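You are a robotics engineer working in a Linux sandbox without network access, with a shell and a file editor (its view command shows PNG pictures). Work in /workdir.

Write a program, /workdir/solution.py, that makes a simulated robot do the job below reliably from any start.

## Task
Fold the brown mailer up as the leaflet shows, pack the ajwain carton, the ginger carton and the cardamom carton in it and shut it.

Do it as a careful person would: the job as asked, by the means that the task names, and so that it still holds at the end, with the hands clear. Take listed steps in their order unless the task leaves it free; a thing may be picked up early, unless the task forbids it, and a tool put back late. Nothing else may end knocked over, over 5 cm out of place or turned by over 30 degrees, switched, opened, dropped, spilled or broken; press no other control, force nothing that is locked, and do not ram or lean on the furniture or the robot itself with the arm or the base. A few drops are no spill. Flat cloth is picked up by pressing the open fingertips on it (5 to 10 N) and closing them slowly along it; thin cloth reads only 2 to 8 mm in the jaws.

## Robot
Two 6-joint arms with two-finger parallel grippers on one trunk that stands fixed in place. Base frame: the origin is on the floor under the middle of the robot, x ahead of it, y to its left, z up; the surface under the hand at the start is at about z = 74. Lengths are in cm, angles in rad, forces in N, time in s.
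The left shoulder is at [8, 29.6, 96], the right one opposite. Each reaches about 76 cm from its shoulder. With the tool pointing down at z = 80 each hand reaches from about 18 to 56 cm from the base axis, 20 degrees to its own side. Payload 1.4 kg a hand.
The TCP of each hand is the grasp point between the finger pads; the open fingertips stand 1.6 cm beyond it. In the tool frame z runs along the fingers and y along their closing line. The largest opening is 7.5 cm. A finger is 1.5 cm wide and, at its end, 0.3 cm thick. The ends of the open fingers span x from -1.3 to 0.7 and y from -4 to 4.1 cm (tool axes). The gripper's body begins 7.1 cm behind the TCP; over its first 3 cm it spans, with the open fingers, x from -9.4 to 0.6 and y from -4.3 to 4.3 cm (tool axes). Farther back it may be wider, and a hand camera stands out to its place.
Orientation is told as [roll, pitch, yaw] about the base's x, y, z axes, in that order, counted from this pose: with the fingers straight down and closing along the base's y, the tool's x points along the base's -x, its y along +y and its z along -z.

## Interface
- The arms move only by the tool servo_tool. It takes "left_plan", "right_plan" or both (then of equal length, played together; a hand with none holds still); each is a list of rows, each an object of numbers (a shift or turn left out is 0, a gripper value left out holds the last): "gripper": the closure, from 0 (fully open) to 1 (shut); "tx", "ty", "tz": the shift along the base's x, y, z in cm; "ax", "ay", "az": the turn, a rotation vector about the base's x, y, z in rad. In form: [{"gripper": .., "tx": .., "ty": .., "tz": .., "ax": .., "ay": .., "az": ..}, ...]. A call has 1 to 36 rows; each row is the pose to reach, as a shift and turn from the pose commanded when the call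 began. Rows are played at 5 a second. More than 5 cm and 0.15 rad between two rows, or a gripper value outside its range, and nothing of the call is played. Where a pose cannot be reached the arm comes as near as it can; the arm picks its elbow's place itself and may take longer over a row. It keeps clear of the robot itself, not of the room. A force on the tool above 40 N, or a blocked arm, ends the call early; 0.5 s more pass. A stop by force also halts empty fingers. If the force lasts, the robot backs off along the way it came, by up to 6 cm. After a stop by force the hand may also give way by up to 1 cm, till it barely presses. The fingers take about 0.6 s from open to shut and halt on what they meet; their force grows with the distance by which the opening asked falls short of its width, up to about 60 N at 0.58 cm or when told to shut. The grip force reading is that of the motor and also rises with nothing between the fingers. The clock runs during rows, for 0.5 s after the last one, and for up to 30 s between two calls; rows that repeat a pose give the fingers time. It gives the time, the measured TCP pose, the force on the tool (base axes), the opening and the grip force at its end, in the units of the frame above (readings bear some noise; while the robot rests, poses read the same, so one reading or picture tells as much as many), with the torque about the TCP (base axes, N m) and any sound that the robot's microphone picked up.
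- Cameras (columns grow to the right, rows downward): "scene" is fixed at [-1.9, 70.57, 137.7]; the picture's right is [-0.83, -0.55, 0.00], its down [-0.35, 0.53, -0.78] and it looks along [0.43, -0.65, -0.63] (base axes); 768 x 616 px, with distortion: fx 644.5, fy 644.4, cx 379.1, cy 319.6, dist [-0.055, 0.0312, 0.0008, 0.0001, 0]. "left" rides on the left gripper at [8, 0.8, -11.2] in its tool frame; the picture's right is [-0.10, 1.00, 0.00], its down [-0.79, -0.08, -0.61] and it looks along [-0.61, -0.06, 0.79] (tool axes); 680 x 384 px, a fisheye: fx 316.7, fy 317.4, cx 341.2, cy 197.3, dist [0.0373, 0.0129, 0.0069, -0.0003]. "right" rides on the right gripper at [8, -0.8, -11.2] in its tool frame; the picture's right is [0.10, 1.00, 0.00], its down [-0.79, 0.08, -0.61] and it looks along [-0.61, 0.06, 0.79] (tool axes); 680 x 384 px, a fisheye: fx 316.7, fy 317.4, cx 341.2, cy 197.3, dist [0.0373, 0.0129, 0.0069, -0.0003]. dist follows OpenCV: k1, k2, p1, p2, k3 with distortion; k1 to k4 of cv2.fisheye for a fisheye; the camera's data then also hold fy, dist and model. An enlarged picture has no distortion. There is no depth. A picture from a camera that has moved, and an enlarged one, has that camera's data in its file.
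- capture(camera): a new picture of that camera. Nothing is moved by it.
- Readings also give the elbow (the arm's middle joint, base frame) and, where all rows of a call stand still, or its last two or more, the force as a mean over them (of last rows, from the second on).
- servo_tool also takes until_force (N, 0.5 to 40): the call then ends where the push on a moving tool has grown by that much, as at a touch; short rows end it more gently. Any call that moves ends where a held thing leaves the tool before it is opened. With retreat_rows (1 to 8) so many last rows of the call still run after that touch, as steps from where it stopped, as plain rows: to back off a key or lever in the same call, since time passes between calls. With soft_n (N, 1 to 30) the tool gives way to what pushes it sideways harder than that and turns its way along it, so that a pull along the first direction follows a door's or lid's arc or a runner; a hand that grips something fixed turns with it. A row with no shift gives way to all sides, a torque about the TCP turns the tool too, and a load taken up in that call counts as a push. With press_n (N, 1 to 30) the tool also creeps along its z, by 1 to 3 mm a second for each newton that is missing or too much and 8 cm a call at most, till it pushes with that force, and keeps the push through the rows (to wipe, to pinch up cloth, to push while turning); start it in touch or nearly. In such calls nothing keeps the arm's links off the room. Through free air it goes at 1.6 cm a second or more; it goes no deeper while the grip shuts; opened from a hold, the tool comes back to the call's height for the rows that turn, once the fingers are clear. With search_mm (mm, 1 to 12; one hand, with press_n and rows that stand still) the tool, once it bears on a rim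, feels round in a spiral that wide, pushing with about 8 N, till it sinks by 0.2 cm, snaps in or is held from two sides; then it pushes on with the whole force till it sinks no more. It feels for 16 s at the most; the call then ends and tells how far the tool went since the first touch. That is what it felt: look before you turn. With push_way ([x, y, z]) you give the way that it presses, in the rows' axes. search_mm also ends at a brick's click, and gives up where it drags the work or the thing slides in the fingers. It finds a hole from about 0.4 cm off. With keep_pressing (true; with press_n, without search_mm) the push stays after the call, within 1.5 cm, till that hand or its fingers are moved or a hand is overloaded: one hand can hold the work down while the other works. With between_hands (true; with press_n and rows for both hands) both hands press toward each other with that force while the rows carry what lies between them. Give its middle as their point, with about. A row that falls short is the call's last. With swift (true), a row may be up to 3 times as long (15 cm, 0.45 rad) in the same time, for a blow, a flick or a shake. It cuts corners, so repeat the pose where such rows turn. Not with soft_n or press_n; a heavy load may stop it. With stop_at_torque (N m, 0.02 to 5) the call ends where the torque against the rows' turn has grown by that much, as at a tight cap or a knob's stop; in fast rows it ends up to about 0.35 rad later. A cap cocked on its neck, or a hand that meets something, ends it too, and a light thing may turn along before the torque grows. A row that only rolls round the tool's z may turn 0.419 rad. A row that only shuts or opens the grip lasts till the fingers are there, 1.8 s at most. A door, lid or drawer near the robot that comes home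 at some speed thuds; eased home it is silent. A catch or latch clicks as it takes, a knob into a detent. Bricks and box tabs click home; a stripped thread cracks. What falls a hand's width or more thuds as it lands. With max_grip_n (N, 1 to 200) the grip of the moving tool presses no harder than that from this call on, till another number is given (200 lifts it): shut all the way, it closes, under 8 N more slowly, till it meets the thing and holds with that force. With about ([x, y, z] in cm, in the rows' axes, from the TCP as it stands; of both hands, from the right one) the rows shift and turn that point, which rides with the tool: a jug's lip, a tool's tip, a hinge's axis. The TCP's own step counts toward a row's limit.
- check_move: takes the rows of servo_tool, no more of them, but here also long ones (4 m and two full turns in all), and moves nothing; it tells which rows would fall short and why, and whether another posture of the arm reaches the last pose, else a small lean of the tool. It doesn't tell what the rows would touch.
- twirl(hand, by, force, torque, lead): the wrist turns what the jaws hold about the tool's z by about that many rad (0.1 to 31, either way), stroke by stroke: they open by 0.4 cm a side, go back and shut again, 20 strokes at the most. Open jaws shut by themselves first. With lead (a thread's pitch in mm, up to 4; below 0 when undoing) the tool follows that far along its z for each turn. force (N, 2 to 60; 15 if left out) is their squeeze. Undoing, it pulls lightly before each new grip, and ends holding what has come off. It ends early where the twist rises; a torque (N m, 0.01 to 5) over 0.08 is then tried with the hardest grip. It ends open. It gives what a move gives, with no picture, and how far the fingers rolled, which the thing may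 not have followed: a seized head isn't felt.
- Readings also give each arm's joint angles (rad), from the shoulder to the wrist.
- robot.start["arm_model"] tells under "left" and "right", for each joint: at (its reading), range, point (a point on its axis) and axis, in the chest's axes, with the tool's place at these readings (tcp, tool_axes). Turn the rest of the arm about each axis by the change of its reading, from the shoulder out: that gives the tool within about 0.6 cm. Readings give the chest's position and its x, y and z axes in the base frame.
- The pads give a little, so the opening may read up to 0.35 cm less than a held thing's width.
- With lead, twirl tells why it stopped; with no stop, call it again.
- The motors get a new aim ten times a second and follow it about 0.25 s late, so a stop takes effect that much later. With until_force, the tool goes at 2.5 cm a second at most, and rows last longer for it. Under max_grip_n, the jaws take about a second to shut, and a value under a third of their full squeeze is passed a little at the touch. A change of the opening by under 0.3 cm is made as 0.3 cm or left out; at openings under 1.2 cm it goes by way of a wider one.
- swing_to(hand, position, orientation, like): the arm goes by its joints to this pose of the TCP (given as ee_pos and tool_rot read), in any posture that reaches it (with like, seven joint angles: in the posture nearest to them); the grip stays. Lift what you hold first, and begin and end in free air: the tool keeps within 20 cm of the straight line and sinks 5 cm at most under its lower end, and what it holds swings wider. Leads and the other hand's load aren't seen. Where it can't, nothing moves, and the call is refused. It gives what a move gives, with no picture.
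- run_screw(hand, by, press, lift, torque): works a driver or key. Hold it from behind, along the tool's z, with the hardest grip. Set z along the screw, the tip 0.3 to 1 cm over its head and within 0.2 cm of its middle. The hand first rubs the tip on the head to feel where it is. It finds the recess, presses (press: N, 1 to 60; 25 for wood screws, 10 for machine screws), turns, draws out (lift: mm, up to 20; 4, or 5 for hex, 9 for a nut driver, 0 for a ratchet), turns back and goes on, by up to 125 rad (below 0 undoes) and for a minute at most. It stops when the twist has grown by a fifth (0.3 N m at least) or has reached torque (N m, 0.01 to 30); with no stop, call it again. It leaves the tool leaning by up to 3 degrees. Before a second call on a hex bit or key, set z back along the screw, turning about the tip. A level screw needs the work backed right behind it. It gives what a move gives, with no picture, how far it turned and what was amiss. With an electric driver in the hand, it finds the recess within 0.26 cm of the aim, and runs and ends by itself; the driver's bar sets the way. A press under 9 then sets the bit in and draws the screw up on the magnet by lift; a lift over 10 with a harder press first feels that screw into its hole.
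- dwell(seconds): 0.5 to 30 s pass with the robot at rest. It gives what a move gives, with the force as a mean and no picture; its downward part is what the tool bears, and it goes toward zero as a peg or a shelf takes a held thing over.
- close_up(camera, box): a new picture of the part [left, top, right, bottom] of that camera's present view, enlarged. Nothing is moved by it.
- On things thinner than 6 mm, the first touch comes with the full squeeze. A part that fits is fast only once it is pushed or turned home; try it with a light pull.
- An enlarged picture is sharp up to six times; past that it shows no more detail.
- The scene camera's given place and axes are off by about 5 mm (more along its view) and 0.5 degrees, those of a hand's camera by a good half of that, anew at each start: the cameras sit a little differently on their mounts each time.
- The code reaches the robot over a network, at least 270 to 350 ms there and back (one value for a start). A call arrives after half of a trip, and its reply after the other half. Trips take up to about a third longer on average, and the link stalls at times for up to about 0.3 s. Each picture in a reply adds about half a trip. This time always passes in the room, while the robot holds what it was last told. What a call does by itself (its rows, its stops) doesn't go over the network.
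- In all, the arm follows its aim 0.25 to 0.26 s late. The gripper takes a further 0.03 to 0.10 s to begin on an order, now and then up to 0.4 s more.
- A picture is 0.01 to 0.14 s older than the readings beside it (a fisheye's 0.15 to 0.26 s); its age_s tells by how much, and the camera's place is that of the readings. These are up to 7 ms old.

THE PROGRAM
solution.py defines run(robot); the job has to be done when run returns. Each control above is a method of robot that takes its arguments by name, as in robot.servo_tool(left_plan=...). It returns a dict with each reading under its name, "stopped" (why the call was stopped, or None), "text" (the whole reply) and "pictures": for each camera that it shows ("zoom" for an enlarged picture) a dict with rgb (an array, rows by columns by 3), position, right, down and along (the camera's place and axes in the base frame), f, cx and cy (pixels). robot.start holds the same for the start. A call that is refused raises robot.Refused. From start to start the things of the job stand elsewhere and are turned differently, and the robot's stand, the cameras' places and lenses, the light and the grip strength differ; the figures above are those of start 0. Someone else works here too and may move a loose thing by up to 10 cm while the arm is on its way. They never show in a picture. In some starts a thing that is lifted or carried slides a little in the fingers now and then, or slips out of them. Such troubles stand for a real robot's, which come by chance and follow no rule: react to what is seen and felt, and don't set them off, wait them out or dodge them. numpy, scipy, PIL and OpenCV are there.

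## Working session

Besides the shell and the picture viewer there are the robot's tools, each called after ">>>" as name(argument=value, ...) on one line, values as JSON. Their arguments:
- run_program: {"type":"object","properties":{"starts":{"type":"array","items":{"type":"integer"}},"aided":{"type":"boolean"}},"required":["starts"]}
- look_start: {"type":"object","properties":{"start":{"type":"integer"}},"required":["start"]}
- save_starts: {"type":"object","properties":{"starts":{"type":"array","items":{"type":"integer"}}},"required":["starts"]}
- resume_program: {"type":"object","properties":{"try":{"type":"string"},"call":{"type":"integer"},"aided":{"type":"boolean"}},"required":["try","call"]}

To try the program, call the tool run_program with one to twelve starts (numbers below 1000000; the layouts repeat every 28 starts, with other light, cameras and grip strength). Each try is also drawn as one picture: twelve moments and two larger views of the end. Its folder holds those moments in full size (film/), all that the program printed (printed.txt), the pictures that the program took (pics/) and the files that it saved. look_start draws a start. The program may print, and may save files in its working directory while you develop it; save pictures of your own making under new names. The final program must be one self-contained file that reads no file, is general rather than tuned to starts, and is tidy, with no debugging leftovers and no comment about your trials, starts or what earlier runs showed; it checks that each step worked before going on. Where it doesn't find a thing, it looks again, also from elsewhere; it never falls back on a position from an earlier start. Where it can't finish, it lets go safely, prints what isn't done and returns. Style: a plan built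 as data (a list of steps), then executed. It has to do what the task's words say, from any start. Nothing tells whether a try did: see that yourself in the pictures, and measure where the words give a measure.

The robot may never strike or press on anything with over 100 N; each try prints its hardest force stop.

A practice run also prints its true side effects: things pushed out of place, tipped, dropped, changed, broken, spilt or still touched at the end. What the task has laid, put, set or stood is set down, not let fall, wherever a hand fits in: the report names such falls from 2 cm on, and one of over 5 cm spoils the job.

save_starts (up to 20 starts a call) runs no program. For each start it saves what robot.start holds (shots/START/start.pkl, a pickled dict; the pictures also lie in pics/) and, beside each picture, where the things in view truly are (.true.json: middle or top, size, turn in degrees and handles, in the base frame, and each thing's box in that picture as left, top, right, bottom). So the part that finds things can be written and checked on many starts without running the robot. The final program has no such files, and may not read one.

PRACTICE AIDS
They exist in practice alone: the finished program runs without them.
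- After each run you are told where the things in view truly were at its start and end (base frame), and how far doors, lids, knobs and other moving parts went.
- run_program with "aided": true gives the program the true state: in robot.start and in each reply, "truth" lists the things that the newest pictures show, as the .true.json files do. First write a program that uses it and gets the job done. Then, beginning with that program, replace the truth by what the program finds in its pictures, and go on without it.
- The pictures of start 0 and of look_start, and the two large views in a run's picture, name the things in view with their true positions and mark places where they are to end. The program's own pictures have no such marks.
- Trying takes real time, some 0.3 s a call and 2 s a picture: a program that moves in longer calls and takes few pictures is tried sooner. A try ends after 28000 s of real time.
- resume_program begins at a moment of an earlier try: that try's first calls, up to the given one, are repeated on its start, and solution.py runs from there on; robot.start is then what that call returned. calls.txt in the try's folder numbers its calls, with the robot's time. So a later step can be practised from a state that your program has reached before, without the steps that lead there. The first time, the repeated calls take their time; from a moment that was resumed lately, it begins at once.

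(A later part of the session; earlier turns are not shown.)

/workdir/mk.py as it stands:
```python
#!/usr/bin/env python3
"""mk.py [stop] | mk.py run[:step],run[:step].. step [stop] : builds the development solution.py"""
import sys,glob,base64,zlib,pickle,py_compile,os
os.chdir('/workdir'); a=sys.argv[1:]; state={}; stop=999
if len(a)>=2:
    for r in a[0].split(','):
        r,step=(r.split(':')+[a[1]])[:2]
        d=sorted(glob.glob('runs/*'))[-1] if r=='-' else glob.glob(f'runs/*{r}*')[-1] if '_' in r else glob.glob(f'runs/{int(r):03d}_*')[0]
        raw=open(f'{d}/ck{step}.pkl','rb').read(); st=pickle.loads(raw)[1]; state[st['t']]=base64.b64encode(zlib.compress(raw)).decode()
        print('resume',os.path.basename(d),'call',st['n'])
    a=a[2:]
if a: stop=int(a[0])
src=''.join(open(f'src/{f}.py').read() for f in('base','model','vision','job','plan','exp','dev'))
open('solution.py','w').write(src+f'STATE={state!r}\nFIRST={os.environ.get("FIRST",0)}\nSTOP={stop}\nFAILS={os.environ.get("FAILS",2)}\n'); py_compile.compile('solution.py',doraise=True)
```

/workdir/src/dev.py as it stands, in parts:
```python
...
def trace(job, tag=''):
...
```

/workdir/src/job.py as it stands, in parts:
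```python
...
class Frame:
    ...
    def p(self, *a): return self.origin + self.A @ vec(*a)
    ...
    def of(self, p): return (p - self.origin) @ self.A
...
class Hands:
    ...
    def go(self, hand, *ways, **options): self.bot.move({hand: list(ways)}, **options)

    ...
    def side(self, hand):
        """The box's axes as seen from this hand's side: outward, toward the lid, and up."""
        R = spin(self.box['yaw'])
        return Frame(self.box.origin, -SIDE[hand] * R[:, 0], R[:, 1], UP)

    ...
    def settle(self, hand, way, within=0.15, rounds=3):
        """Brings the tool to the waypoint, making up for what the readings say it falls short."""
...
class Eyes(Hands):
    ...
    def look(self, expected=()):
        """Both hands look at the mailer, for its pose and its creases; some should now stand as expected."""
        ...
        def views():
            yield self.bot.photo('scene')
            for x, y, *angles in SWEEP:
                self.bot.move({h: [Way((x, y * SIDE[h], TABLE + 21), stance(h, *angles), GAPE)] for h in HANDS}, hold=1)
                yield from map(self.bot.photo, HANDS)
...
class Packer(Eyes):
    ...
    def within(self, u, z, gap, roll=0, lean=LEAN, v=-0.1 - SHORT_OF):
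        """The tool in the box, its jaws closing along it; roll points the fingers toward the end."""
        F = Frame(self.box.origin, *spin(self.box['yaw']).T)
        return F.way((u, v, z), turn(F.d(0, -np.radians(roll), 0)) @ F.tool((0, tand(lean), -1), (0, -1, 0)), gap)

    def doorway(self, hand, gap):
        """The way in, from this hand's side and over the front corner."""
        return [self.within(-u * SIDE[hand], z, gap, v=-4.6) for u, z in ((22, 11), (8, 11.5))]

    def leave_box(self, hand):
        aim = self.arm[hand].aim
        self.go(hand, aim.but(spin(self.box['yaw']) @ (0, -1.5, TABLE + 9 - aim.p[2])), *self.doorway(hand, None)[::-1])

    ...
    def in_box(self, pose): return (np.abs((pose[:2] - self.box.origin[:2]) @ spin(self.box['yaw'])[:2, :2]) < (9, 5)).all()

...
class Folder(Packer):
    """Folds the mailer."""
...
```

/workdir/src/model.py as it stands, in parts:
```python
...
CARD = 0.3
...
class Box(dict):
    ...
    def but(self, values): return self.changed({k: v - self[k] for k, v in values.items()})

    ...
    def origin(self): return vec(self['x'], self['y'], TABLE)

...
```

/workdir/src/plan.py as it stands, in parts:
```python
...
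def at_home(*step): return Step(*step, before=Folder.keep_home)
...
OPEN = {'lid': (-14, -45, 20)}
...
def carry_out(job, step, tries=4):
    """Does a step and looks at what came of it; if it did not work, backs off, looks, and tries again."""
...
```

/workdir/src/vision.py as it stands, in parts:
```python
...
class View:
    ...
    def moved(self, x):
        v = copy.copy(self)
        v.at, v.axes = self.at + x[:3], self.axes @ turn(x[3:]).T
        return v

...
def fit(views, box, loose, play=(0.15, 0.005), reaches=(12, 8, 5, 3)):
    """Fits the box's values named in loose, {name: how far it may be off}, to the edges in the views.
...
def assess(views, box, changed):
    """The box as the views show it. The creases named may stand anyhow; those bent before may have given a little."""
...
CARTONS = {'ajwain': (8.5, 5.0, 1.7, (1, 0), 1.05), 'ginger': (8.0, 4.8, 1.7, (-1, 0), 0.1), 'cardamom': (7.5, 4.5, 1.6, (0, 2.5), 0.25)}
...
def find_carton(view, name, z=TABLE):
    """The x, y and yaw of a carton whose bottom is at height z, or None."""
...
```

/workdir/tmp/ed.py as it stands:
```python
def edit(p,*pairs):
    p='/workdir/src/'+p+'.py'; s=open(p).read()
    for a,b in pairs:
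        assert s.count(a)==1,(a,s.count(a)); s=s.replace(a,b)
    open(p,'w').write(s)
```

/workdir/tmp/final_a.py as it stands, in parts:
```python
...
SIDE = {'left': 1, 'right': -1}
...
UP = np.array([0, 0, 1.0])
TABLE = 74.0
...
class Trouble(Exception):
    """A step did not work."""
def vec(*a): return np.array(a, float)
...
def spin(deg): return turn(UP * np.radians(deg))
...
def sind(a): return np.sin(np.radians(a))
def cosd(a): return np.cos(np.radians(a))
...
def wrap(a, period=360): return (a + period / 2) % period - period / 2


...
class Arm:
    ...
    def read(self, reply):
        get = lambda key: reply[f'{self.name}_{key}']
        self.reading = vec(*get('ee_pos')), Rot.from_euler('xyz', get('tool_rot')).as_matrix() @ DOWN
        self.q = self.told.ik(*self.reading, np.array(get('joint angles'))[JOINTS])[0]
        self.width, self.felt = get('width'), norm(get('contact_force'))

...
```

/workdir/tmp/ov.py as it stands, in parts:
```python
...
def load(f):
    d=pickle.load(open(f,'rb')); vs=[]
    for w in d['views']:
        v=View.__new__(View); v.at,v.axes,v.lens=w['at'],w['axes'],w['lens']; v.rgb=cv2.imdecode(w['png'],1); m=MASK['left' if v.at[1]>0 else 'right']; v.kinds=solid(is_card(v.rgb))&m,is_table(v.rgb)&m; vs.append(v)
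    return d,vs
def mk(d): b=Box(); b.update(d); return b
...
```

```bash
cd /workdir && cat src/base.py | sed -n 60,330p; cat src/exp.py | head -40
```

```text
        self.zero = np.array(model['at'])[JOINTS]
        self.limits = np.array(model['range'])[JOINTS]
        self.points = np.array(model['point'])[JOINTS] + chest
        self.axes = np.array([unit(model['axis'][j]) for j in JOINTS])
        self.tcp = np.array(model['tcp']) + chest
        self.R = Rot.from_matrix(np.array(model['tool_axes']).T).as_matrix()

    def adjusted(self, x):
        """This arm with joint offsets x[:6], and its foot shifted by x[6:9] and turned by x[9:12]."""
        c, B, foot = copy.copy(self), turn(x[9:12]), self.points[0]
        c.zero, c.axes, c.R = self.zero - x[:6], self.axes @ B.T, B @ self.R
        c.points, c.tcp = ((p - foot) @ B.T + foot + x[6:9] for p in (self.points, self.tcp))
        return c

    def links(self, q):
        R, t, points, axes = np.eye(3), np.zeros(3), [], []
        for p, a, d in zip(self.points, self.axes, q - self.zero):
            points.append(R @ p + t)
            axes.append(R @ a)
            Q = turn(a * d)
            R, t = R @ Q, t + R @ (p - Q @ p)
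        return R @ self.tcp + t, R @ self.R, np.array(points), np.array(axes)

    def fk(self, q): return self.links(q)[:2]

    def jac(self, q, off=np.zeros(3)):
        p, R, points, axes = self.links(q)
        return p, R, np.vstack([np.cross(axes, p + R @ off - points).T, axes.T])

    def ik(self, p, R, q, rounds=40):
        weight = vec(1, 1, 1, 20, 20, 20)
        for _ in range(rounds):
            a, B, J = self.jac(q)
            e, J = np.r_[p - a, rotvec(R @ B.T)] * weight, J * weight[:, None]
            if e @ e < 1e-4: break
            dq = np.linalg.solve(J.T @ J + np.eye(6), J.T @ e)
            q = np.clip(q + dq * min(1, 0.4 / (np.abs(dq).max() + 1e-9)), *self.limits.T)
        return q, norm(e)


class Way:
    """A waypoint: the tool's point `off` is at p and bears on the work with f; the jaws are `gap` apart."""
    def __init__(self, p, R, gap=None, f=(0, 0, 0), off=TIP):
        self.p, self.R, self.gap, self.f, self.off = vec(*p), R, gap, vec(*f), vec(*off)

    @property
    def tcp(self): return self.p - self.R @ self.off

    def but(self, shift=(0, 0, 0), **changes):
        w = copy.copy(self)
        w.__dict__.update(changes)
        w.p, w.f = w.p + shift, vec(*w.f)
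        return w

    def angle(self, o): return norm(rotvec(o.R @ self.R.T))

    def rows_to(self, o, step):
        """How many rows the move takes; toward the table it goes slowly."""
        sinking = (self.tcp[2] - o.tcp[2]) * (o.p[2] < TABLE + 10)
        return max(norm(o.tcp - self.tcp) / step + norm(o.f - self.f) / 4, self.angle(o) / 0.12, sinking / 2, 1)

    def toward(self, o, t):
        p = self.tcp + self.R @ o.off
        return Way(p + (o.p - p) * t, turn(rotvec(o.R @ self.R.T) * t) @ self.R,
                   self.gap + (o.gap - self.gap) * t, self.f + (o.f - self.f) * t, o.off)


class Arm:
    """One arm: `told` is the kinematics that the robot reads and takes, `true` the calibrated one."""
    def __init__(self, name, start):
        self.name, self.side = name, SIDE[name]
        self.told = self.true = Chain(start['arm_model'][name], vec(*start['chest position']))
        self.mount = np.zeros(6)
        self.read(start)
        self.rebase(self.width)

    def read(self, reply):
        get = lambda key: reply[f'{self.name}_{key}']
        self.reading = vec(*get('ee_pos')), Rot.from_euler('xyz', get('tool_rot')).as_matrix() @ DOWN
        self.q = self.told.ik(*self.reading, np.array(get('joint angles'))[JOINTS])[0]
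        self.width, self.felt = get('width'), norm(get('contact_force'))

    def rebase(self, gap):
        """Takes the measured pose as the commanded one."""
        self.sent, self.goal, self.loaded, self.lag = self.reading, self.q, self.q, np.zeros(6)
        p, R = self.true.fk(self.q)
        self.aim = Way(p + R @ TIP, R, gap)

    def pose(self): return self.true.fk(self.q - FLEX * (self.loaded - self.q))

    def tip(self):
        p, R = self.pose()
        return p + R @ self.aim.off

    def push(self):
        """The force of the tool on the work, from the give of the joints."""
        J, w = self.true.jac(self.q, self.aim.off)[2][:3], 1 / (STIFF * RUB)
        return np.linalg.lstsq(J.T * w[:, None], STIFF * (self.loaded - self.q) * w, rcond=None)[0]

    def solve(self, w):
        seed = vec(np.arctan2(w.p[1] - 30 * self.side, w.p[0] - 6), 0.5, 1.4, 1.0, self.told.limits[4].mean(), 0)
        return self.true.ik(w.tcp, w.R, np.clip(seed, *self.true.limits.T), 60)

    def halfway(self, a, b):
        """The waypoint between two others, turned the way round that the wrist can go."""
        return a.toward(b, 0.5).but(R=self.true.fk((self.solve(a)[0] + self.solve(b)[0]) / 2)[1])

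    def reaches(self, w, margin=0.05):
        q, miss = self.solve(w)
        free = np.abs(q - self.true.limits.T).min() > margin and q[2] > BENT + margin
        return miss < 0.05 and free and not (np.abs(HULL @ w.R.T + w.tcp) < STAND).all(1).any()

    def nearest(self, w, q):
        """Joint angles within their ranges that bring the point to its place, with the tool turned as little as need be."""
        def misses(q):
            p, R = self.true.fk(q)
            return np.r_[p + R @ w.off - w.p, 2 * rotvec(R @ w.R.T)]
        low, high = self.true.limits.T + [[0.015], [-0.015]]
        low[2] = BENT
        best = least_squares(misses, np.clip(q, low, high), bounds=(low, high), max_nfev=30)
        log(f'  eased {norm(best.fun[:3]):.1f} {norm(best.fun[3:]) / 2 * 57:.0f}') if norm(best.fun) > 0.1 else 0
        if norm(best.fun) > 0.5: raise Trouble(f'the {self.name} hand cannot reach {np.round(w.p)}')
        return best.x

    def rows(self, ways):
        """For each waypoint the joints' aim: led by their give under the load, and by their friction."""
        goal, before, lag, out = self.goal, self.q, self.lag, []
        for w in ways:
            goal, miss = self.true.ik(w.tcp, w.R, goal)
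            if miss > 0.1 or goal[2] < BENT: goal = self.nearest(w, goal)
            give = self.true.jac(goal, w.off)[2][:3].T @ w.f / STIFF
            lag = np.clip(lag + 2 * (goal + FLEX * give - before), -RUB, RUB)
            before, loaded = goal + FLEX * give, goal + (1 + FLEX) * give
            out.append((self.told.fk(np.clip(loaded + lag + SAG, *self.told.limits.T)), w, goal, loaded, lag))
        return out

    def takes(self, rows):
        """Whether the steps between these rows are short enough for the servo."""
        poses = [self.sent] + [row[0] for row in rows]
        return all(norm(b - a) < 4.9 and norm(rotvec(B @ A.T)) < 0.148 for (a, A), (b, B) in zip(poses, poses[1:]))


class Bot:
    def __init__(self, robot):
        self.robot, self.reply, self.clicks = robot, robot.start, 0
        self.arm = {h: Arm(h, robot.start) for h in HANDS}

    def rows(self, paths, step, finer=1):
        """Cuts waypoints, {hand: [Way, ...]}, into rows that keep both hands in step with each other."""
        now, ways = {h: self.arm[h].aim for h in paths}, {h: [] for h in paths}
        for i in range(max(map(len, paths.values()))):
            nxt = {h: p[min(i, len(p) - 1)] for h, p in paths.items()}
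            nxt = {h: w.but(gap=now[h].gap) if w.gap is None else w for h, w in nxt.items()}
            wide = any(now[h].angle(w) > 2.0 for h, w in nxt.items())
            for stage in [{h: self.arm[h].halfway(now[h], w) for h, w in nxt.items()}, nxt] if wide else [nxt]:
                n = int(np.ceil(finer * max(now[h].rows_to(w, step) for h, w in stage.items()) - 1e-6))
                for h in paths: ways[h] += [now[h].toward(stage[h], (j + 1) / n) for j in range(n)]
                now = stage
        rows = {h: self.arm[h].rows(w) for h, w in ways.items()}
        return rows if finer > 2 or all(self.arm[h].takes(r) for h, r in rows.items()) else self.rows(paths, step, finer * 1.4)

    def plans(self, rows):
        plans = {}
        for h, part in rows.items():
            p0, R0 = self.arm[h].sent
            plans[h + '_plan'] = [
                dict(zip(('tx', 'ty', 'tz', 'ax', 'ay', 'az', 'gripper'),
                         map(float, (*(p - p0), *rotvec(R @ R0.T), np.clip(1 - w.gap / GAPE, 0, 1)))))
                for (p, R), w, *_ in part]
        return plans

    def allows(self, hand, *ways):
        """Whether the robot would take the hand through these waypoints, clear of its own body."""
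        try:
            rows = self.rows({hand: ways}, 4.0)[hand]
            return 'fall short' not in self.robot.check_move(**self.plans({hand: rows[::-1 - len(rows) // 36][::-1]}))['text']
        except (Trouble, self.robot.Refused):
            return False

    def move(self, paths, step=4.0, hold=0, carrying=False, patience=2, **options):
        """Takes the hands through their waypoints. After a stop they go on more gently, unless their load is lost."""
        rows = {h: r + r[-1:] * hold for h, r in self.rows(paths, step).items()}
        for done in range(0, max(map(len, rows.values())), 36):
            stop = self.play({h: r[done:done + 36] for h, r in rows.items()}, options)
            if not stop: continue
            log('STOP', stop[:130])
            pressing = {h: [a.aim.but(f=0.85 * a.aim.f)] for h, a in self.arm.items() if h not in paths and a.aim.f.any()}
            self.regain()
            if not patience or carrying and 'left the tool' in stop: raise Trouble(f'a move ended early: {stop}')
            if pressing: self.move(pressing, 1, patience=patience - 1)
            number = lambda pattern, default: float(next(iter(re.findall(pattern, stop)), default))
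            done += int(number(r'row (\d+)', 1)) - (number(r'short by ([\d.]+)', 9) > 1.5)
            rest = {h: [w.but(f=0.85 * w.f) for _, w, *_ in r[done:]] for h, r in rows.items()}
            if all(rest.values()): self.move(rest, step / 2, 0, carrying, patience - 1, **options)
            return

    def take(self, reply):
        self.reply = reply
        self.clicks += reply['text'].count('click')
        for arm in self.arm.values(): arm.read(reply)

    def play(self, rows, options):
        """One call of the servo; returns why it ended early or fell short, if it did."""
        try:
            self.take(self.robot.servo_tool(**self.plans(rows), **options))
        except self.robot.Refused as why:
            raise Trouble(f'a move was refused: {why}')
        for h, part in rows.items():
            arm = self.arm[h]
            arm.sent, arm.aim, arm.goal, arm.loaded, arm.lag = part[-1]
        return self.reply['stopped'] or ' '.join(f'{k}: {v}' for k, v in self.reply.items() if 'out of reach' in k)

    def regain(self):
        """After a stop the commanded poses are unsure; each hand is sent to where it stands, to know them again."""
        for h, arm in self.arm.items():
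            arm.rebase(arm.aim.gap)
            p, R = arm.sent
            try:
                self.take(self.robot.swing_to(hand=h, position=p.tolist(), like=self.reply[f'{h}_joint angles'],
                                              orientation=Rot.from_matrix(R @ DOWN).as_euler('xyz').tolist()))
            except self.robot.Refused as why:
                print(f'The {h} hand stays as it stopped: {why}')

    def photo(self, camera):
        picture = self.robot.capture(camera=camera)['pictures'][camera]
        return View(picture, self.arm.get(camera))
```

```bash
cd /workdir && head -20 tmp/ov.py; cat > tmp/inbox.py <<'EOF'
import sys,glob,re; sys.path.insert(0,'tmp')
from ov import *
E=[]
for d in sorted(glob.glob('runs/10[0134]_*')):
    L=open(d+'/log.txt').read().split('\n'); step=None; T={}; todo=[]
    for i,l in enumerate(L):
        m=re.match(r'\[(\d+)\] (.*)',l)
        if m: step=m[2]
        for n,s in re.findall(r'(ajw|gin|car)\(([^)]*)\)',l): T[n]=[float(x) for x in s.split()[0].split(',')]
        m=re.match(r'\s+look(\d+)',l)
        if m and step and ('cardamom' in step and 'pack' in step or 'push the' in step):
            t=dict(T)
            for n,s in re.findall(r'(ajw|gin|car)\(([^)]*)\)',L[i+1]): t[n]=[float(x) for x in s.split()[0].split(',')]
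            todo.append((int(m[1]),t))
    for k,t in todo[:2]:
        dd,vs=load(f'{d}/look{k:02d}.pkl'); b=assess(vs,mk(dd['box']).but(dd['expected']),list(dd['expected'])); R=spin(b['yaw'])
        sh=fit(vs,b,{},play=(0.4,0.01),reaches=(5,3))[1]
        o=f'{d[5:]} {k} n{len(vs)}'
        for name in ('ajwain','ginger','cardamom'):
            if name[:3] not in t: continue
            o+=f' | {name[:3]} {t[name[:3]][0]}'
            for j,(v,s) in enumerate(zip(vs,sh)):
                r=[find_carton(w,name,TABLE+CARD) for w in (v,v.moved(s))]
                if r[0] is None or r[1] is None: continue
                e=[((p[:2]-b.origin[:2])@R[:2,:2])[0]-t[name[:3]][0] for p in r]
                o+=f' v{j}:{e[0]:.2f}/{e[1]:.2f},{wrap(r[1][2]-b["yaw"]-90,180)-t[name[:3]][3]:.0f}'
        print(o,flush=True)
EOF
timeout 560 python3 tmp/inbox.py
```

```text
# ov.py run look[,look] : overlay of estimate (red) and truth (green)
import sys,pickle,glob
exec(''.join(open(f'/workdir/src/{f}.py').read() for f in('base','model','vision')))
import os
MASK={}
_st=pickle.load(open('/workdir/shots/0/start.pkl','rb'))
for _h in HANDS:
    _a=Arm(_h,_st); _v=View(_st['pictures'][_h]); _p,_R=_a.reading
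    MASK[_h]=cv2.fillPoly(np.zeros(_v.rgb.shape[:2],'u1'),[_v.pixel(JAWS@_R.T+_p).astype('i4')],1)==0
    if os.environ.get('NOMASK'): MASK[_h][:]=True
def load(f):
    d=pickle.load(open(f,'rb')); vs=[]
    for w in d['views']:
        v=View.__new__(View); v.at,v.axes,v.lens=w['at'],w['axes'],w['lens']; v.rgb=cv2.imdecode(w['png'],1); m=MASK['left' if v.at[1]>0 else 'right']; v.kinds=solid(is_card(v.rgb))&m,is_table(v.rgb)&m; vs.append(v)
    return d,vs
def mk(d): b=Box(); b.update(d); return b
if __name__=='__main__':
  rows=[]
  for n in sys.argv[2].split(','):
    d,vs=load(glob.glob(f'runs/{sys.argv[1]}*/look{int(n):02d}.pkl')[0]); row=[]
100_start21 21 n2 | ajw 5.4 v0:0.05/0.35,2 | gin -5.8 v1:0.17/0.10,-1 | car 0.0 v0:-0.25/-0.02,0 v1:0.20/0.18,1
101_start29 23 n2 | ajw 5.8 v0:-0.06/-0.00,1 v1:-12.28/-12.66,-1 | gin -5.6 v1:0.35/-0.02,-1 | car 0.1 v0:-0.19/-0.16,1 v1:0.34/-0.01,1
101_start31 22 n2 | ajw 5.9 v0:-0.30/-0.03,1 v1:-12.42/-12.50,-5 | gin -5.3 v1:0.22/0.17,1 | car 0.2 v0:-0.26/-0.01,-0 v1:0.21/0.14,1
101_start32 23 n2 | ajw 5.4 v0:-0.38/-0.00,-0 v1:-3.68/-3.90,-1 | gin -6.1 v1:0.44/0.19,-0 | car -0.1 v0:-0.33/-0.00,-1 v1:0.37/0.15,1
101_start36 22 n2 | ajw 6.1 v0:-0.42/-0.20,-0 | gin -5.6 v1:0.36/0.21,-1 | car 0.2 v0:-0.19/0.01,0 v1:0.43/0.31,0
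101_start37 21 n2 | ajw 5.8 v0:-0.55/-0.15,1 | gin -5.6 v1:0.50/0.13,0 | car 0.3 v0:-0.45/-0.13,0 v1:0.36/0.07,-0
101_start41 28 n2 | ajw 5.5 v0:-0.10/-0.05,-0 | gin -5.7 v1:0.08/-0.02,2 | car 0.1 v0:-0.05/-0.03,-1 v1:0.25/0.15,0
101_start44 23 n2 | ajw 5.7 v0:-0.57/-0.09,0 | gin -5.7 v1:0.45/0.23,0 | car 0.0 v0:-0.47/-0.07,1 v1:0.35/0.13,-0
101_start47 21 n2 | ajw 5.8 v0:-0.56/-0.09,-0 v1:-12.45/-12.50,-5 | gin -5.5 v1:0.14/0.12,-2 | car 0.3 v0:-0.54/-0.17,0 v1:0.06/0.01,0
101_start54 25 n2 | ajw 5.6 v0:-0.24/-0.07,-1 | gin -5.7 v1:0.36/0.03,-0 | car -0.1 v0:-0.19/-0.04,-0 v1:0.43/0.18,0
103_start32 22 n2 | ajw 5.6 v0:-0.38/-0.03,2 | gin -6.0 v1:0.27/-0.08,1 | car 0.0 v0:-0.34/-0.03,-0 v1:0.34/0.04,-0
103_start34 23 n2 | ajw 5.7 v0:-0.23/-0.05,-0 v1:-4.18/-4.20,-5 | gin -5.9 v1:-0.05/-0.10,-1 | car 0.1 v0:-0.28/-0.15,-0 v1:-0.05/-0.07,1
103_start36 21 n2 | ajw 6.0 v0:-0.39/-0.19,-1 v1:-12.59/-12.74,-1 | gin -5.6 v1:0.47/0.32,1 | car 0.3 v0:-0.19/0.02,-1 v1:0.39/0.24,-1
103_start41 26 n2 | ajw 5.6 v0:-0.19/-0.19,-0 | gin -5.7 v1:0.01/-0.07,1 | car 0.2 v0:-0.08/-0.09,-0 v1:0.12/0.09,0
103_start58 24 n2 | ajw 5.5 v0:0.04/0.14,-0 | gin -5.7 v1:0.01/0.13,0 | car 0.0 v0:0.02/0.13,-0 v1:0.18/0.28,1
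103_start63 23 n2 | ajw 5.6 v0:-0.34/0.00,-0 | gin -5.8 v1:-0.08/-0.04,-0 | car 0.0 v0:-0.34/-0.07,-2 v1:0.07/0.11,0
103_start76 24 n2 | ajw 5.8 v0:-0.07/0.03,-0 | gin -5.7 v1:0.29/0.21,-0 | car -0.1 v0:-0.08/0.03,-0 v1:0.30/0.20,0
103_start78 22 n2 | ajw 5.8 v0:-0.18/-0.10,1 | gin -5.7 v1:0.25/0.25,1 | car -0.1 v0:-0.17/-0.10,1 v1:0.28/0.20,1
104_start28 21 n2 | ajw 5.8 v0:-0.16/0.26,-0 | gin -5.6 v1:0.52/0.14,-0 | car 0.3 v0:-0.23/0.10,0 v1:0.47/0.15,0
104_start28 22 n2 | ajw 5.9 v0:-0.22/0.12,1 v1:-12.52/-12.72,-7 | gin -5.5 v1:0.33/0.08,1 | car 0.4 v0:-0.32/-0.02,-0 v1:0.33/0.11,1
104_start30 22 n2 | ajw 5.8 v0:-0.07/0.11,-1 | gin -5.5 v1:0.38/0.16,0 | car 0.1 v0:-0.04/0.11,-1 v1:0.39/0.18,-1
104_start30 23 n2 | ajw 5.8 v0:-0.18/0.07,-0 | gin -5.4 v1:0.36/0.06,-0 | car 0.2 v0:-0.28/-0.05,-1 v1:0.35/0.07,-1
104_start33 21 n2 | ajw 5.5 v0:-0.21/0.03,-1 v1:-12.47/-3.89,-0 | gin -6.1 v1:0.65/0.32,-1 | car 0.0 v0:-0.27/-0.06,-0 v1:0.43/0.14,-0
104_start33 22 n2 | ajw 5.6 v0:-0.32/-0.03,-0 | gin -5.3 v1:0.48/0.15,-1 | car 0.0 v0:-0.29/-0.05,-0 v1:0.42/0.13,-0
104_start38 23 n2 | ajw 5.9 v0:-0.63/-0.10,0 | gin -5.7 v1:0.23/0.04,-1 | car 0.2 v0:-0.48/-0.05,0 v1:0.32/0.18,-2
104_start38 24 n2 | ajw 5.9 v0:-0.68/-0.10,0 | gin -5.5 v1:0.33/0.16,-0 | car 0.2 v0:-0.55/-0.05,-1 v1:0.35/0.18,-2
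104_start39 22 n2 | ajw 5.7 v0:-0.39/-0.04,1 | gin -5.8 v1:0.36/0.26,1 | car 0.1 v0:-0.47/-0.17,1 v1:0.13/0.01,1
104_start39 23 n2 | ajw 5.6 v0:-0.34/0.04,0 | gin -5.4 v1:0.43/0.23,-0 | car 0.0 v0:-0.42/-0.09,0 v1:0.33/0.11,0
104_start40 21 n2 | ajw 5.8 v0:-0.35/0.07,-2 | gin -5.9 v1:0.13/-0.02,0 | car 0.1 v0:-0.36/-0.03,-1 v1:0.07/-0.03,-0
104_start40 22 n2 | ajw 5.7 v0:-0.42/0.16,-1 | gin -5.5 v1:-0.03/-0.08,-1 | car 0.1 v0:-0.52/-0.04,-0 v1:-0.04/-0.07,-0
104_start42 22 n2 | ajw 6.0 v0:-0.37/-0.07,1 v1:-12.69/-12.74,-10 | gin -5.3 v1:0.16/0.11,1 | car 0.2 v0:-0.33/-0.08,0 v1:0.15/0.10,-0
104_start42 23 n2 | ajw 6.1 v0:-0.52/-0.18,0 | gin -5.2 v1:0.12/0.13,0 | car 0.3 v0:-0.45/-0.16,-0 v1:-0.01/-0.01,0
104_start46 22 n2 | ajw 5.8 v0:-0.34/-0.16,-0 v1:-13.04/-4.34,-3 | gin -5.8 v1:0.08/0.16,-0 | car -0.1 v0:-0.29/-0.11,-1 v1:0.06/0.11,1
104_start46 23 n2 | ajw 5.7 v0:-0.31/-0.06,0 v1:-4.44/-4.31,-4 | gin -5.5 v1:0.01/0.21,1 | car -0.2 v0:-0.29/-0.06,1 v1:0.01/0.16,1
104_start53 21 n2 | ajw 6.1 v0:-0.24/0.04,0 v1:-24.89/-12.63,-7 | gin -5.3 v1:0.47/0.16,-1 | car 0.4 v0:-0.33/-0.13,-1 v1:0.40/0.14,-0
104_start53 22 n2 | ajw 6.1 v0:-0.23/-0.08,-1 | gin -5.2 v1:0.65/0.25,-1 | car 0.4 v0:-0.32/-0.17,0 v1:0.46/0.13,0
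```

```bash
cd /workdir && cp -r src tmp/src_a && sed -n 466,497p src/job.py && python3 - <<'EOF'
import sys; sys.path.insert(0,'tmp')
from ed import edit
edit('job',("""        raise Trouble(f'the {name} carton is not to be seen in the box')
""","""        raise Trouble(f'the {name} carton is not to be seen in the box')

    def toward_end(self, hand, name):
        \"\"\"Where a packed carton lies, and how far it reaches toward this hand's end of the box, as the other hand last saw it.\"\"\"
        length, width = CARTONS[name][:2]
        for view in [view for view in self.views[::-1] if view.hand != hand]:
            shift, = fit([view], self.box, {}, play=(0.4, 0.01), reaches=(5, 3))[1]
            pose = find_carton(view.moved(shift), name, TABLE + CARD)
            if pose is None or not self.in_box(pose): continue
            out, v, _ = self.side(hand).of(vec(*pose[:2], TABLE))
            askew = abs(wrap(pose[2] - self.box['yaw'] - 90, 180))
            log(f'  {name} at {out:.2f},{v:.2f} askew {askew:.0f}')
            return out, v, out + (width * cosd(askew) + length * sind(askew)) / 2
        raise Trouble(f'the {name} carton is not to be seen at its end of the box')

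    def off_wall(self, hand, name):
        \"\"\"If a carton lies where the lid's wing comes down, a fingertip on its top draws it inward.\"\"\"
        out, v, reach = self.toward_end(hand, name)
        if reach < 8.3: return
        s, inward = -SIDE[hand], self.side(hand).d(-1, 0, 0)
        above = self.within(s * (out - 0.5), CARD + CARTONS[name][2] + 1.5, 0, s * 10, 26, v)
        self.go(hand, *self.doorway(hand, 0), above.but(UP * 6.5), above, hold=1)
        self.settle(hand, above, rounds=2)
        top, load = self.arm[hand].aim.but(UP * -1.5), 2 * inward - 5 * UP
        drawn = top.but(inward * min(reach - 7.8, 1.3))
        self.go(hand, top, top.but(f=-5 * UP), step=0.6, hold=1)
        trace(self, 'put')
        self.go(hand, top.but(f=load), drawn.but(f=load), step=0.4, hold=2)
        trace(self, 'put')
        self.go(hand, drawn, drawn.but(UP * 2), step=1.2)
        self.leave_box(hand)
        self.look({'lid': self.box['lid']})
        trace(self, 'put')
        if self.toward_end(hand, name)[2] > 8.5: raise Trouble(f'the {name} carton lies in the way of the lid')
"""))
edit('plan',("""('cardamom', -0.2), OPEN),
""","""('cardamom', -0.2), OPEN),
    at_home('keep the ajwain carton off the right wall', Folder.off_wall, ('right', 'ajwain')),
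    at_home('keep the ginger carton off the left wall', Folder.off_wall, ('left', 'ginger')),
"""))
edit('dev',("""        try: carry_out(job, step)
""","""        try:
            if not job.views and 'off the' in words: job.look({'lid': job.box['lid']})
            carry_out(job, step)
"""))
EOF
FAILS=4 ./mk.py
```

```text
                for *p, lean in ((-27, 17, 20, 0), (-5, 17, 20, 0), (-5.5, 4, 13, 12))]

    def turn_to_face(self):
        """Takes the box by its front wall and turns it till that wall faces the robot."""
        hand, by = self.hands()[1], self.home - [self.box[k] for k in ('x', 'y', 'yaw')]
        by[2] = wrap(by[2])
        stages = [self.box.changed(dict(zip(('x', 'y', 'yaw'), by * t))) for t in np.linspace(0, 1, 9)]
        if abs(by[2]) > 40: self.park([OTHER[hand]])
        self.clasp(hand, LEAN, 5, self.round_lid(hand) if abs(by[2]) > 40 else [self.by_corner(hand)])
        self.go(hand, *[self.by_front(hand, b, 0, 5) for b in stages], step=2, hold=1)
        self.box = stages[-1]
        self.unclasp(hand)
        self.go(hand, self.by_corner(hand))

    def keep_home(self):
        """Brings the open box back if it has wandered from where it is folded."""
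        if self.box['lid'] < 20 and (norm(self.box.origin[:2] - self.home[:2]) > 2 or abs(wrap(self.box['yaw'] - self.home[2])) > 6):
            self.turn_to_face()
            self.look()

    def hold(self, hand, p, R, via=()):
        """Shut fingers press the base down at p."""
        way = self.eased(hand, Way(p + UP * 0.25, R, 0))
        self.go(hand, *[self.eased(hand, w) for w in (*via, way.but(UP * 10), way.but(UP * 2))])
        self.go(hand, way, way.but(f=-19 * UP), step=1.0)
        self.go(hand, way.but(f=-(19 + np.clip(30 - self.arm[hand].felt, -7, 3)) * UP))
        log('  holding', hand, round(self.arm[hand].felt))

    def unhold(self, hand, height=10):
        free = self.arm[hand].aim.but(f=(0, 0, 0))
        self.go(hand, free, *[self.eased(hand, free.but(UP * z)) for z in (1.5, height)])
```

>>> run_program(starts=[139,42,53,32], aided=true)

```text
start 139: the program ran to its end; ended at 1338 s after 608 calls; force stops 0; side effects: none; picture: runs/108_start139/film.png
truly, at the start (base frame, cm): brown mailer middle [41.3, -10.1, 74.1], turned -107.0 degrees; ajwain carton middle [37.7, 19.1, 74.8], turned -127.0 degrees; brown mailer inside top [41.7, -10.2, 74.3], turned -107.0 degrees; ginger carton middle [43.3, 34.1, 74.8], turned 73.0 degrees; cardamom carton middle [43.8, -39.5, 74.8], turned 81.0 degrees; brown mailer left front ear middle [36.0, 4.1, 74.1], turned to -0.0 degrees (shut 90.0, open 0.0); brown mailer left wall top middle [46.3, 6.7, 74.1], turned to 0.0 degrees (shut 90.0, open 0.0); brown mailer left outer wall middle [45.2, 2.9, 74.1], turned to -0.0 degrees (shut 90.0, open 0.0); brown mailer left inner wall middle [47.4, 10.4, 74.1], turned to 0.0 degrees (shut 90.0, open 0.0); brown mailer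 right front ear middle [29.1, -19.0, 74.1], turned to -0.0 degrees (shut 90.0, open 0.0); brown mailer front wall middle [32.4, -7.4, 74.1], turned to -0.0 degrees (shut 90.0, open 0.0); brown mailer right outer wall middle [37.5, -23.0, 74.1], turned to -0.0 degrees (shut 90.0, open 0.0); brown mailer right wall top middle [36.3, -26.8, 74.1], turned to 0.0 degrees (shut 90.0, open 0.0); brown mailer right inner wall middle [35.2, -30.6, 74.1], turned to 0.0 degrees (shut 90.0, open 0.0); brown mailer left back ear middle [53.5, -1.2, 74.1], turned to 0.0 degrees (shut 90.0, open 0.0); brown mailer right back ear middle [46.7, -24.2, 74.1], turned to 0.0 degrees (shut 90.0, open 0.0)
truly, at the end (base frame, cm): brown mailer middle [40.9, 0.0, 74.1], turned -93.0 degrees; brown mailer right wall top middle [40.4, -9.5, 81.4], turned to 90.7 degrees (shut 90.0, open 0.0); brown mailer left wall top middle [41.3, 9.5, 81.5], turned to 90.3 degrees (shut 90.0, open 0.0); brown mailer right outer wall middle [40.4, -9.9, 77.8], turned to 89.6 degrees (shut 90.0, open 0.0); brown mailer left outer wall middle [41.3, 9.8, 77.8], turned to 89.6 degrees (shut 90.0, open 0.0); brown mailer right lid wing middle [40.6, -8.7, 78.5], turned to 89.2 degrees (shut 90.0, open 0.0); brown mailer right inner wall middle [40.4, -9.1, 77.8], turned to 88.7 degrees (shut 90.0, open 0.0); brown mailer left inner wall middle [41.3, 9.1, 77.9], turned to 89.1 degrees (shut 90.0, open 0.0); brown mailer left lid wing middle [41.5, 8.6, 78.5], turned to 90.4 degrees (shut 90.0, open 0.0); brown mailer lid middle [40.9, 0.0, 81.2], turned to 91.4 degrees (shut 90.0, open 0.0); brown mailer front wall middle [35.2, 0.3, 77.8], turned to 89.4 degrees (shut 90.0, open 0.0); brown mailer back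 wall middle [46.4, -0.3, 77.8], turned to 91.0 degrees (shut 90.0, open 0.0)
truly, parts that move: brown mailer left front ear turns from 90 (shut) to 0 (open) degrees: -0 at the start, -46.8 to 153 on the way, 89.5 at the end; brown mailer left wall top turns from 90 (shut) to 0 (open) degrees: 0 at the start, 0 to 98 on the way, 90.3 at the end; brown mailer left outer wall turns from 90 (shut) to 0 (open) degrees: -0 at the start, -0 to 90.3 on the way, 89.6 at the end; brown mailer left inner wall turns from 90 (shut) to 0 (open) degrees: 0 at the start, 0 to 107.4 on the way, 89.1 at the end; brown mailer right front ear turns from 90 (shut) to 0 (open) degrees: -0 at the start, -46.8 to 153.1 on the way, 89.5 at the end; brown mailer front wall turns from 90 (shut) to 0 (open) degrees: -0 at the start, -0 to 151.7 on the way, 89.4 at the end; brown mailer right outer wall turns from 90 (shut) to 0 (open) degrees: -0 at the start, -0 to 90.3 on the way, 89.6 at the end; brown mailer right wall top turns from 90 (shut) to 0 (open) degrees: 0 at the start, 0 to 99.3 on the way, 90.7 at the end

start 42: the program ran to its end; ended at 1272 s after 576 calls; force stops 0; side effects: none; picture: runs/108_start42/film.png
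truly, at the start (base frame, cm): brown mailer middle [36.5, -8.1, 74.1], turned -61.0 degrees; ajwain carton middle [32.1, 26.6, 74.8], turned 167.0 degrees; brown mailer inside top [36.9, -7.9, 74.3], turned -61.0 degrees; ginger carton middle [57.3, 28.2, 74.8], turned -66.0 degrees; cardamom carton middle [42.1, -37.0, 74.8], turned 128.0 degrees; brown mailer left inner wall middle [26.1, 10.6, 74.1], turned to 0.0 degrees (shut 90.0, open 0.0); brown mailer left wall top middle [28.0, 7.2, 74.1], turned to 0.0 degrees (shut 90.0, open 0.0); brown mailer left outer wall middle [30.0, 3.7, 74.1], turned to -0.0 degrees (shut 90.0, open 0.0); brown mailer left back ear middle [38.7, 6.8, 74.1], turned to 0.0 degrees (shut 90.0, open 0.0); brown mailer front wall middle [28.4, -12.6, 74.1], turned to 0.0 degrees (shut 90.0, open 0.0); brown mailer left lid wing middle [47.1, 10.8, 74.1], turned to 0.0 degrees (shut 90.0, open 0.0); brown mailer left front ear middle [22.7, -2.0, 74.1], turned to -0.0 degrees (shut 90.0, open 0.0); brown mailer right front ear middle [34.3, -23.1, 74.1], turned to -0.0 degrees (shut 90.0, open 0.0); brown mailer right outer wall middle [43.1, -19.9, 74.1], turned to -0.0 degrees (shut 90.0, open 0.0); brown mailer back wall middle [44.7, -3.6, 74.1], turned to -0.0 degrees (shut 90.0, open 0.0); brown mailer right wall top middle [45.0, -23.4, 74.1], turned to 0.0 degrees (shut 90.0, open 0.0)
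truly, at the end (base frame, cm): brown mailer right wall top middle [40.5, -10.6, 81.4], turned to 91.3 degrees (shut 90.0, open 0.0); brown mailer left wall top middle [41.4, 8.4, 81.4], turned to 91.4 degrees (shut 90.0, open 0.0); brown mailer right outer wall middle [40.4, -10.9, 77.8], turned to 89.6 degrees (shut 90.0, open 0.0); brown mailer right front ear middle [37.3, -10.4, 77.7], turned to 89.5 degrees (shut 90.0, open 0.0); brown mailer right inner wall middle [40.5, -10.2, 77.8], turned to 88.2 degrees (shut 90.0, open 0.0); brown mailer right lid wing middle [40.7, -9.7, 78.5], turned to 91.4 degrees (shut 90.0, open 0.0); brown mailer left outer wall middle [41.5, 8.7, 77.8], turned to 89.6 degrees (shut 90.0, open 0.0); brown mailer left lid wing middle [41.6, 7.6, 78.5], turned to 89.3 degrees (shut 90.0, open 0.0); brown mailer left inner wall middle [41.4, 8.0, 77.8], turned to 88.0 degrees (shut 90.0, open 0.0); brown mailer lid middle [41.0, -1.1, 81.2], turned to 91.4 degrees (shut 90.0, open 0.0); brown mailer front wall middle [35.3, -0.8, 77.8], turned to 89.4 degrees (shut 90.0, open 0.0); brown mailer tuck flap middle [35.6, -0.8, 77.7], turned to 88.2 degrees (shut 90.0, open 0.0); brown mailer back wall middle [46.5, -1.4, 77.8], turned to 91.0 degrees (shut 90.0, open 0.0)
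truly, parts that move: brown mailer left inner wall turns from 90 (shut) to 0 (open) degrees: 0 at the start, 0 to 109.6 on the way, 88 at the end; brown mailer left wall top turns from 90 (shut) to 0 (open) degrees: 0 at the start, 0 to 98.6 on the way, 91.4 at the end; brown mailer left outer wall turns from 90 (shut) to 0 (open) degrees: -0 at the start, -0 to 90.3 on the way, 89.6 at the end; brown mailer left back ear turns from 90 (shut) to 0 (open) degrees: 0 at the start, -69.3 to 153 on the way, 89.5 at the end; brown mailer front wall turns from 90 (shut) to 0 (open) degrees: 0 at the start, 0 to 153.7 on the way, 89.4 at the end; brown mailer left lid wing turns from 90 (shut) to 0 (open) degrees: 0 at the start, -9.4 to 149.9 on the way, 89.3 at the end; brown mailer left front ear turns from 90 (shut) to 0 (open) degrees: -0 at the start, -53.2 to 151.3 on the way, 89.5 at the end; brown mailer right front ear turns from 90 (shut) to 0 (open) degrees: -0 at the start, -53.2 to 161.1 on the way, 89.5 at the end

start 53: the program ran to its end; ended at 1334 s after 615 calls; force stops 0; side effects: none; picture: runs/108_start53/film.png
truly, at the start (base frame, cm): brown mailer middle [41.3, 16.7, 74.1], turned -145.0 degrees; ajwain carton middle [27.0, 41.6, 74.8], turned 64.0 degrees; brown mailer inside top [41.5, 16.4, 74.3], turned -145.0 degrees; ginger carton middle [46.3, 41.7, 74.8], turned -140.0 degrees; cardamom carton middle [30.6, -21.5, 74.8], turned -80.0 degrees; brown mailer right inner wall middle [23.8, 4.3, 74.1], turned to 0.0 degrees (shut 90.0, open 0.0); brown mailer right wall top middle [27.0, 6.6, 74.1], turned to 0.0 degrees (shut 90.0, open 0.0); brown mailer right outer wall middle [30.3, 8.9, 74.1], turned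 to -0.0 degrees (shut 90.0, open 0.0); brown mailer right back ear middle [36.8, 2.3, 74.1], turned to 0.0 degrees (shut 90.0, open 0.0); brown mailer right front ear middle [26.2, 17.2, 74.1], turned to -0.0 degrees (shut 90.0, open 0.0); brown mailer right lid wing middle [42.6, -4.9, 74.1], turned to 0.0 degrees (shut 90.0, open 0.0); brown mailer front wall middle [35.9, 24.3, 74.1], turned to 0.0 degrees (shut 90.0, open 0.0); brown mailer back wall middle [46.7, 9.1, 74.1], turned to -0.0 degrees (shut 90.0, open 0.0); brown mailer left front ear middle [45.8, 31.1, 74.1], turned to -0.0 degrees (shut 90.0, open 0.0); brown mailer lid middle [52.0, 1.7, 74.1], turned to -0.0 degrees (shut 90.0, open 0.0); brown mailer left outer wall middle [52.3, 24.5, 74.1], turned to -0.0 degrees (shut 90.0, open 0.0)
truly, at the end (base frame, cm): brown mailer middle [41.0, -0.9, 74.1], turned -93.0 degrees; brown mailer right wall top middle [40.5, -10.4, 81.5], turned to 90.4 degrees (shut 90.0, open 0.0); brown mailer left wall top middle [41.5, 8.6, 81.5], turned to 90.0 degrees (shut 90.0, open 0.0); brown mailer right outer wall middle [40.4, -10.8, 77.8], turned to 89.6 degrees (shut 90.0, open 0.0); brown mailer right front ear middle [37.3, -10.2, 77.7], turned to 89.5 degrees (shut 90.0, open 0.0); brown mailer right lid wing middle [40.7, -9.7, 78.5], turned to 89.2 degrees (shut 90.0, open 0.0); brown mailer right inner wall middle [40.5, -10.0, 77.9], turned to 89.1 degrees (shut 90.0, open 0.0); brown mailer left front ear middle [38.4, 8.8, 77.7], turned to 89.5 degrees (shut 90.0, open 0.0); brown mailer left outer wall middle [41.5, 8.9, 77.8], turned to 89.6 degrees (shut 90.0, open 0.0); brown mailer left inner wall middle [41.5, 8.2, 77.9], turned to 89.4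 degrees (shut 90.0, open 0.0); brown mailer left lid wing middle [41.7, 7.7, 78.5], turned to 90.6 degrees (shut 90.0, open 0.0); brown mailer lid middle [41.0, -0.9, 81.2], turned to 91.5 degrees (shut 90.0, open 0.0); brown mailer front wall middle [35.3, -0.6, 77.8], turned to 89.4 degrees (shut 90.0, open 0.0); brown mailer tuck flap middle [35.6, -0.6, 77.7], turned to 88.1 degrees (shut 90.0, open 0.0); brown mailer back wall middle [46.6, -1.2, 77.8], turned to 90.9 degrees (shut 90.0, open 0.0)
truly, parts that move: brown mailer right inner wall turns from 90 (shut) to 0 (open) degrees: 0 at the start, 0 to 111.3 on the way, 89.1 at the end; brown mailer right wall top turns from 90 (shut) to 0 (open) degrees: 0 at the start, 0 to 99.5 on the way, 90.4 at the end; brown mailer right outer wall turns from 90 (shut) to 0 (open) degrees: -0 at the start, -0 to 90.3 on the way, 89.6 at the end; brown mailer right back ear turns from 90 (shut) to 0 (open) degrees: 0 at the start, -33.9 to 156.7 on the way, 89.5 at the end; brown mailer right front ear turns from 90 (shut) to 0 (open) degrees: -0 at the start, -53.6 to 154.4 on the way, 89.5 at the end; brown mailer right lid wing turns from 90 (shut) to 0 (open) degrees: 0 at the start, -1 to 149.5 on the way, 89.2 at the end; brown mailer front wall turns from 90 (shut) to 0 (open) degrees: 0 at the start, 0 to 153.8 on the way, 89.4 at the end; brown mailer back wall turns from 90 (shut) to 0 (open) degrees: -0 at the start, -0 to 148.6 on the way, 90.9 at the end

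start 32: the program ran to its end; ended at 1208 s after 563 calls; force stops 0; side effects: none; picture: runs/108_start32/film.png
truly, at the start (base frame, cm): brown mailer middle [45.7, 2.5, 74.1], turned -133.0 degrees; ajwain carton middle [41.1, 31.4, 74.8], turned 73.0 degrees; brown mailer inside top [45.9, 2.2, 74.3], turned -133.0 degrees; ginger carton middle [66.1, 34.0, 74.8], turned -157.0 degrees; cardamom carton middle [33.1, -29.0, 74.8], turned 112.0 degrees; brown mailer right wall top middle [33.7, -10.3, 74.1], turned to 0.0 degrees (shut 90.0, open 0.0); brown mailer right inner wall middle [31.1, -13.2, 74.1], turned to 0.0 degrees (shut 90.0, open 0.0); brown mailer right outer wall middle [36.5, -7.4, 74.1], turned to -0.0 degrees (shut 90.0, open 0.0); brown mailer right front ear middle [30.8, 0.0, 74.1], turned to -0.0 degrees (shut 90.0, open 0.0); brown mailer right back ear middle [44.2, -12.5, 74.1], turned to 0.0 degrees (shut 90.0, open 0.0); brown mailer front wall middle [38.9, 8.8, 74.1], turned to 0.0 degrees (shut 90.0, open 0.0); brown mailer right lid wing middle [51.3, -18.4, 74.1], turned to 0.0 degrees (shut 90.0, open 0.0); brown mailer back wall middle [52.5, -3.8, 74.1], turned to -0.0 degrees (shut 90.0, open 0.0); brown mailer lid middle [59.2, -10.1, 74.1], turned to -0.0 degrees (shut 90.0, open 0.0); brown mailer left front ear middle [47.1, 17.6, 74.1], turned to -0.0 degrees (shut 90.0, open 0.0); brown mailer left outer wall middle [54.9, 12.4, 74.1], turned to -0.0 degrees (shut 90.0, open 0.0)
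truly, at the end (base frame, cm): brown mailer left wall top middle [39.3, 9.5, 81.4], turned to 92.6 degrees (shut 90.0, open 0.0); brown mailer right wall top middle [39.2, -9.5, 81.4], turned to 90.9 degrees (shut 90.0, open 0.0); brown mailer left outer wall middle [39.3, 9.8, 77.8], turned to 89.6 degrees (shut 90.0, open 0.0); brown mailer right front ear middle [36.0, -9.5, 77.7], turned to 89.5 degrees (shut 90.0, open 0.0); brown mailer right outer wall middle [39.2, -9.9, 77.8], turned to 89.6 degrees (shut 90.0, open 0.0); brown mailer left inner wall middle [39.3, 9.1, 77.8], turned to 86.8 degrees (shut 90.0, open 0.0); brown mailer left lid wing middle [39.5, 8.6, 78.5], turned to 90.8 degrees (shut 90.0, open 0.0); brown mailer right inner wall middle [39.2, -9.2, 77.8], turned to 88.5 degrees (shut 90.0, open 0.0); brown mailer right lid wing middle [39.4, -8.6, 78.5], turned to 91.7 degrees (shut 90.0, open 0.0); brown mailer lid middle [39.3, 0.0, 81.2], turned to 91.5 degrees (shut 90.0, open 0.0); brown mailer front wall middle [33.5, 0.0, 77.8], turned to 89.4 degrees (shut 90.0, open 0.0); brown mailer tuck flap middle [33.8, 0.0, 77.7], turned to 88.1 degrees (shut 90.0, open 0.0); brown mailer back wall middle [44.8, -0.1, 77.8], turned to 90.9 degrees (shut 90.0, open 0.0)
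truly, parts that move: brown mailer right wall top turns from 90 (shut) to 0 (open) degrees: 0 at the start, 0 to 99.4 on the way, 90.9 at the end; brown mailer right inner wall turns from 90 (shut) to 0 (open) degrees: 0 at the start, 0 to 109.6 on the way, 88.5 at the end; brown mailer right outer wall turns from 90 (shut) to 0 (open) degrees: -0 at the start, -0 to 90.3 on the way, 89.6 at the end; brown mailer right front ear turns from 90 (shut) to 0 (open) degrees: -0 at the start, -55.5 to 161.1 on the way, 89.5 at the end; brown mailer right back ear turns from 90 (shut) to 0 (open) degrees: 0 at the start, -71.3 to 156 on the way, 89.5 at the end; brown mailer front wall turns from 90 (shut) to 0 (open) degrees: 0 at the start, 0 to 154.2 on the way, 89.4 at the end; brown mailer right lid wing turns from 90 (shut) to 0 (open) degrees: 0 at the start, 0 to 153.8 on the way, 91.7 at the end; brown mailer back wall turns from 90 (shut) to 0 (open) degrees: -0 at the start, -0 to 159.2 on the way, 90.9 at the end
```

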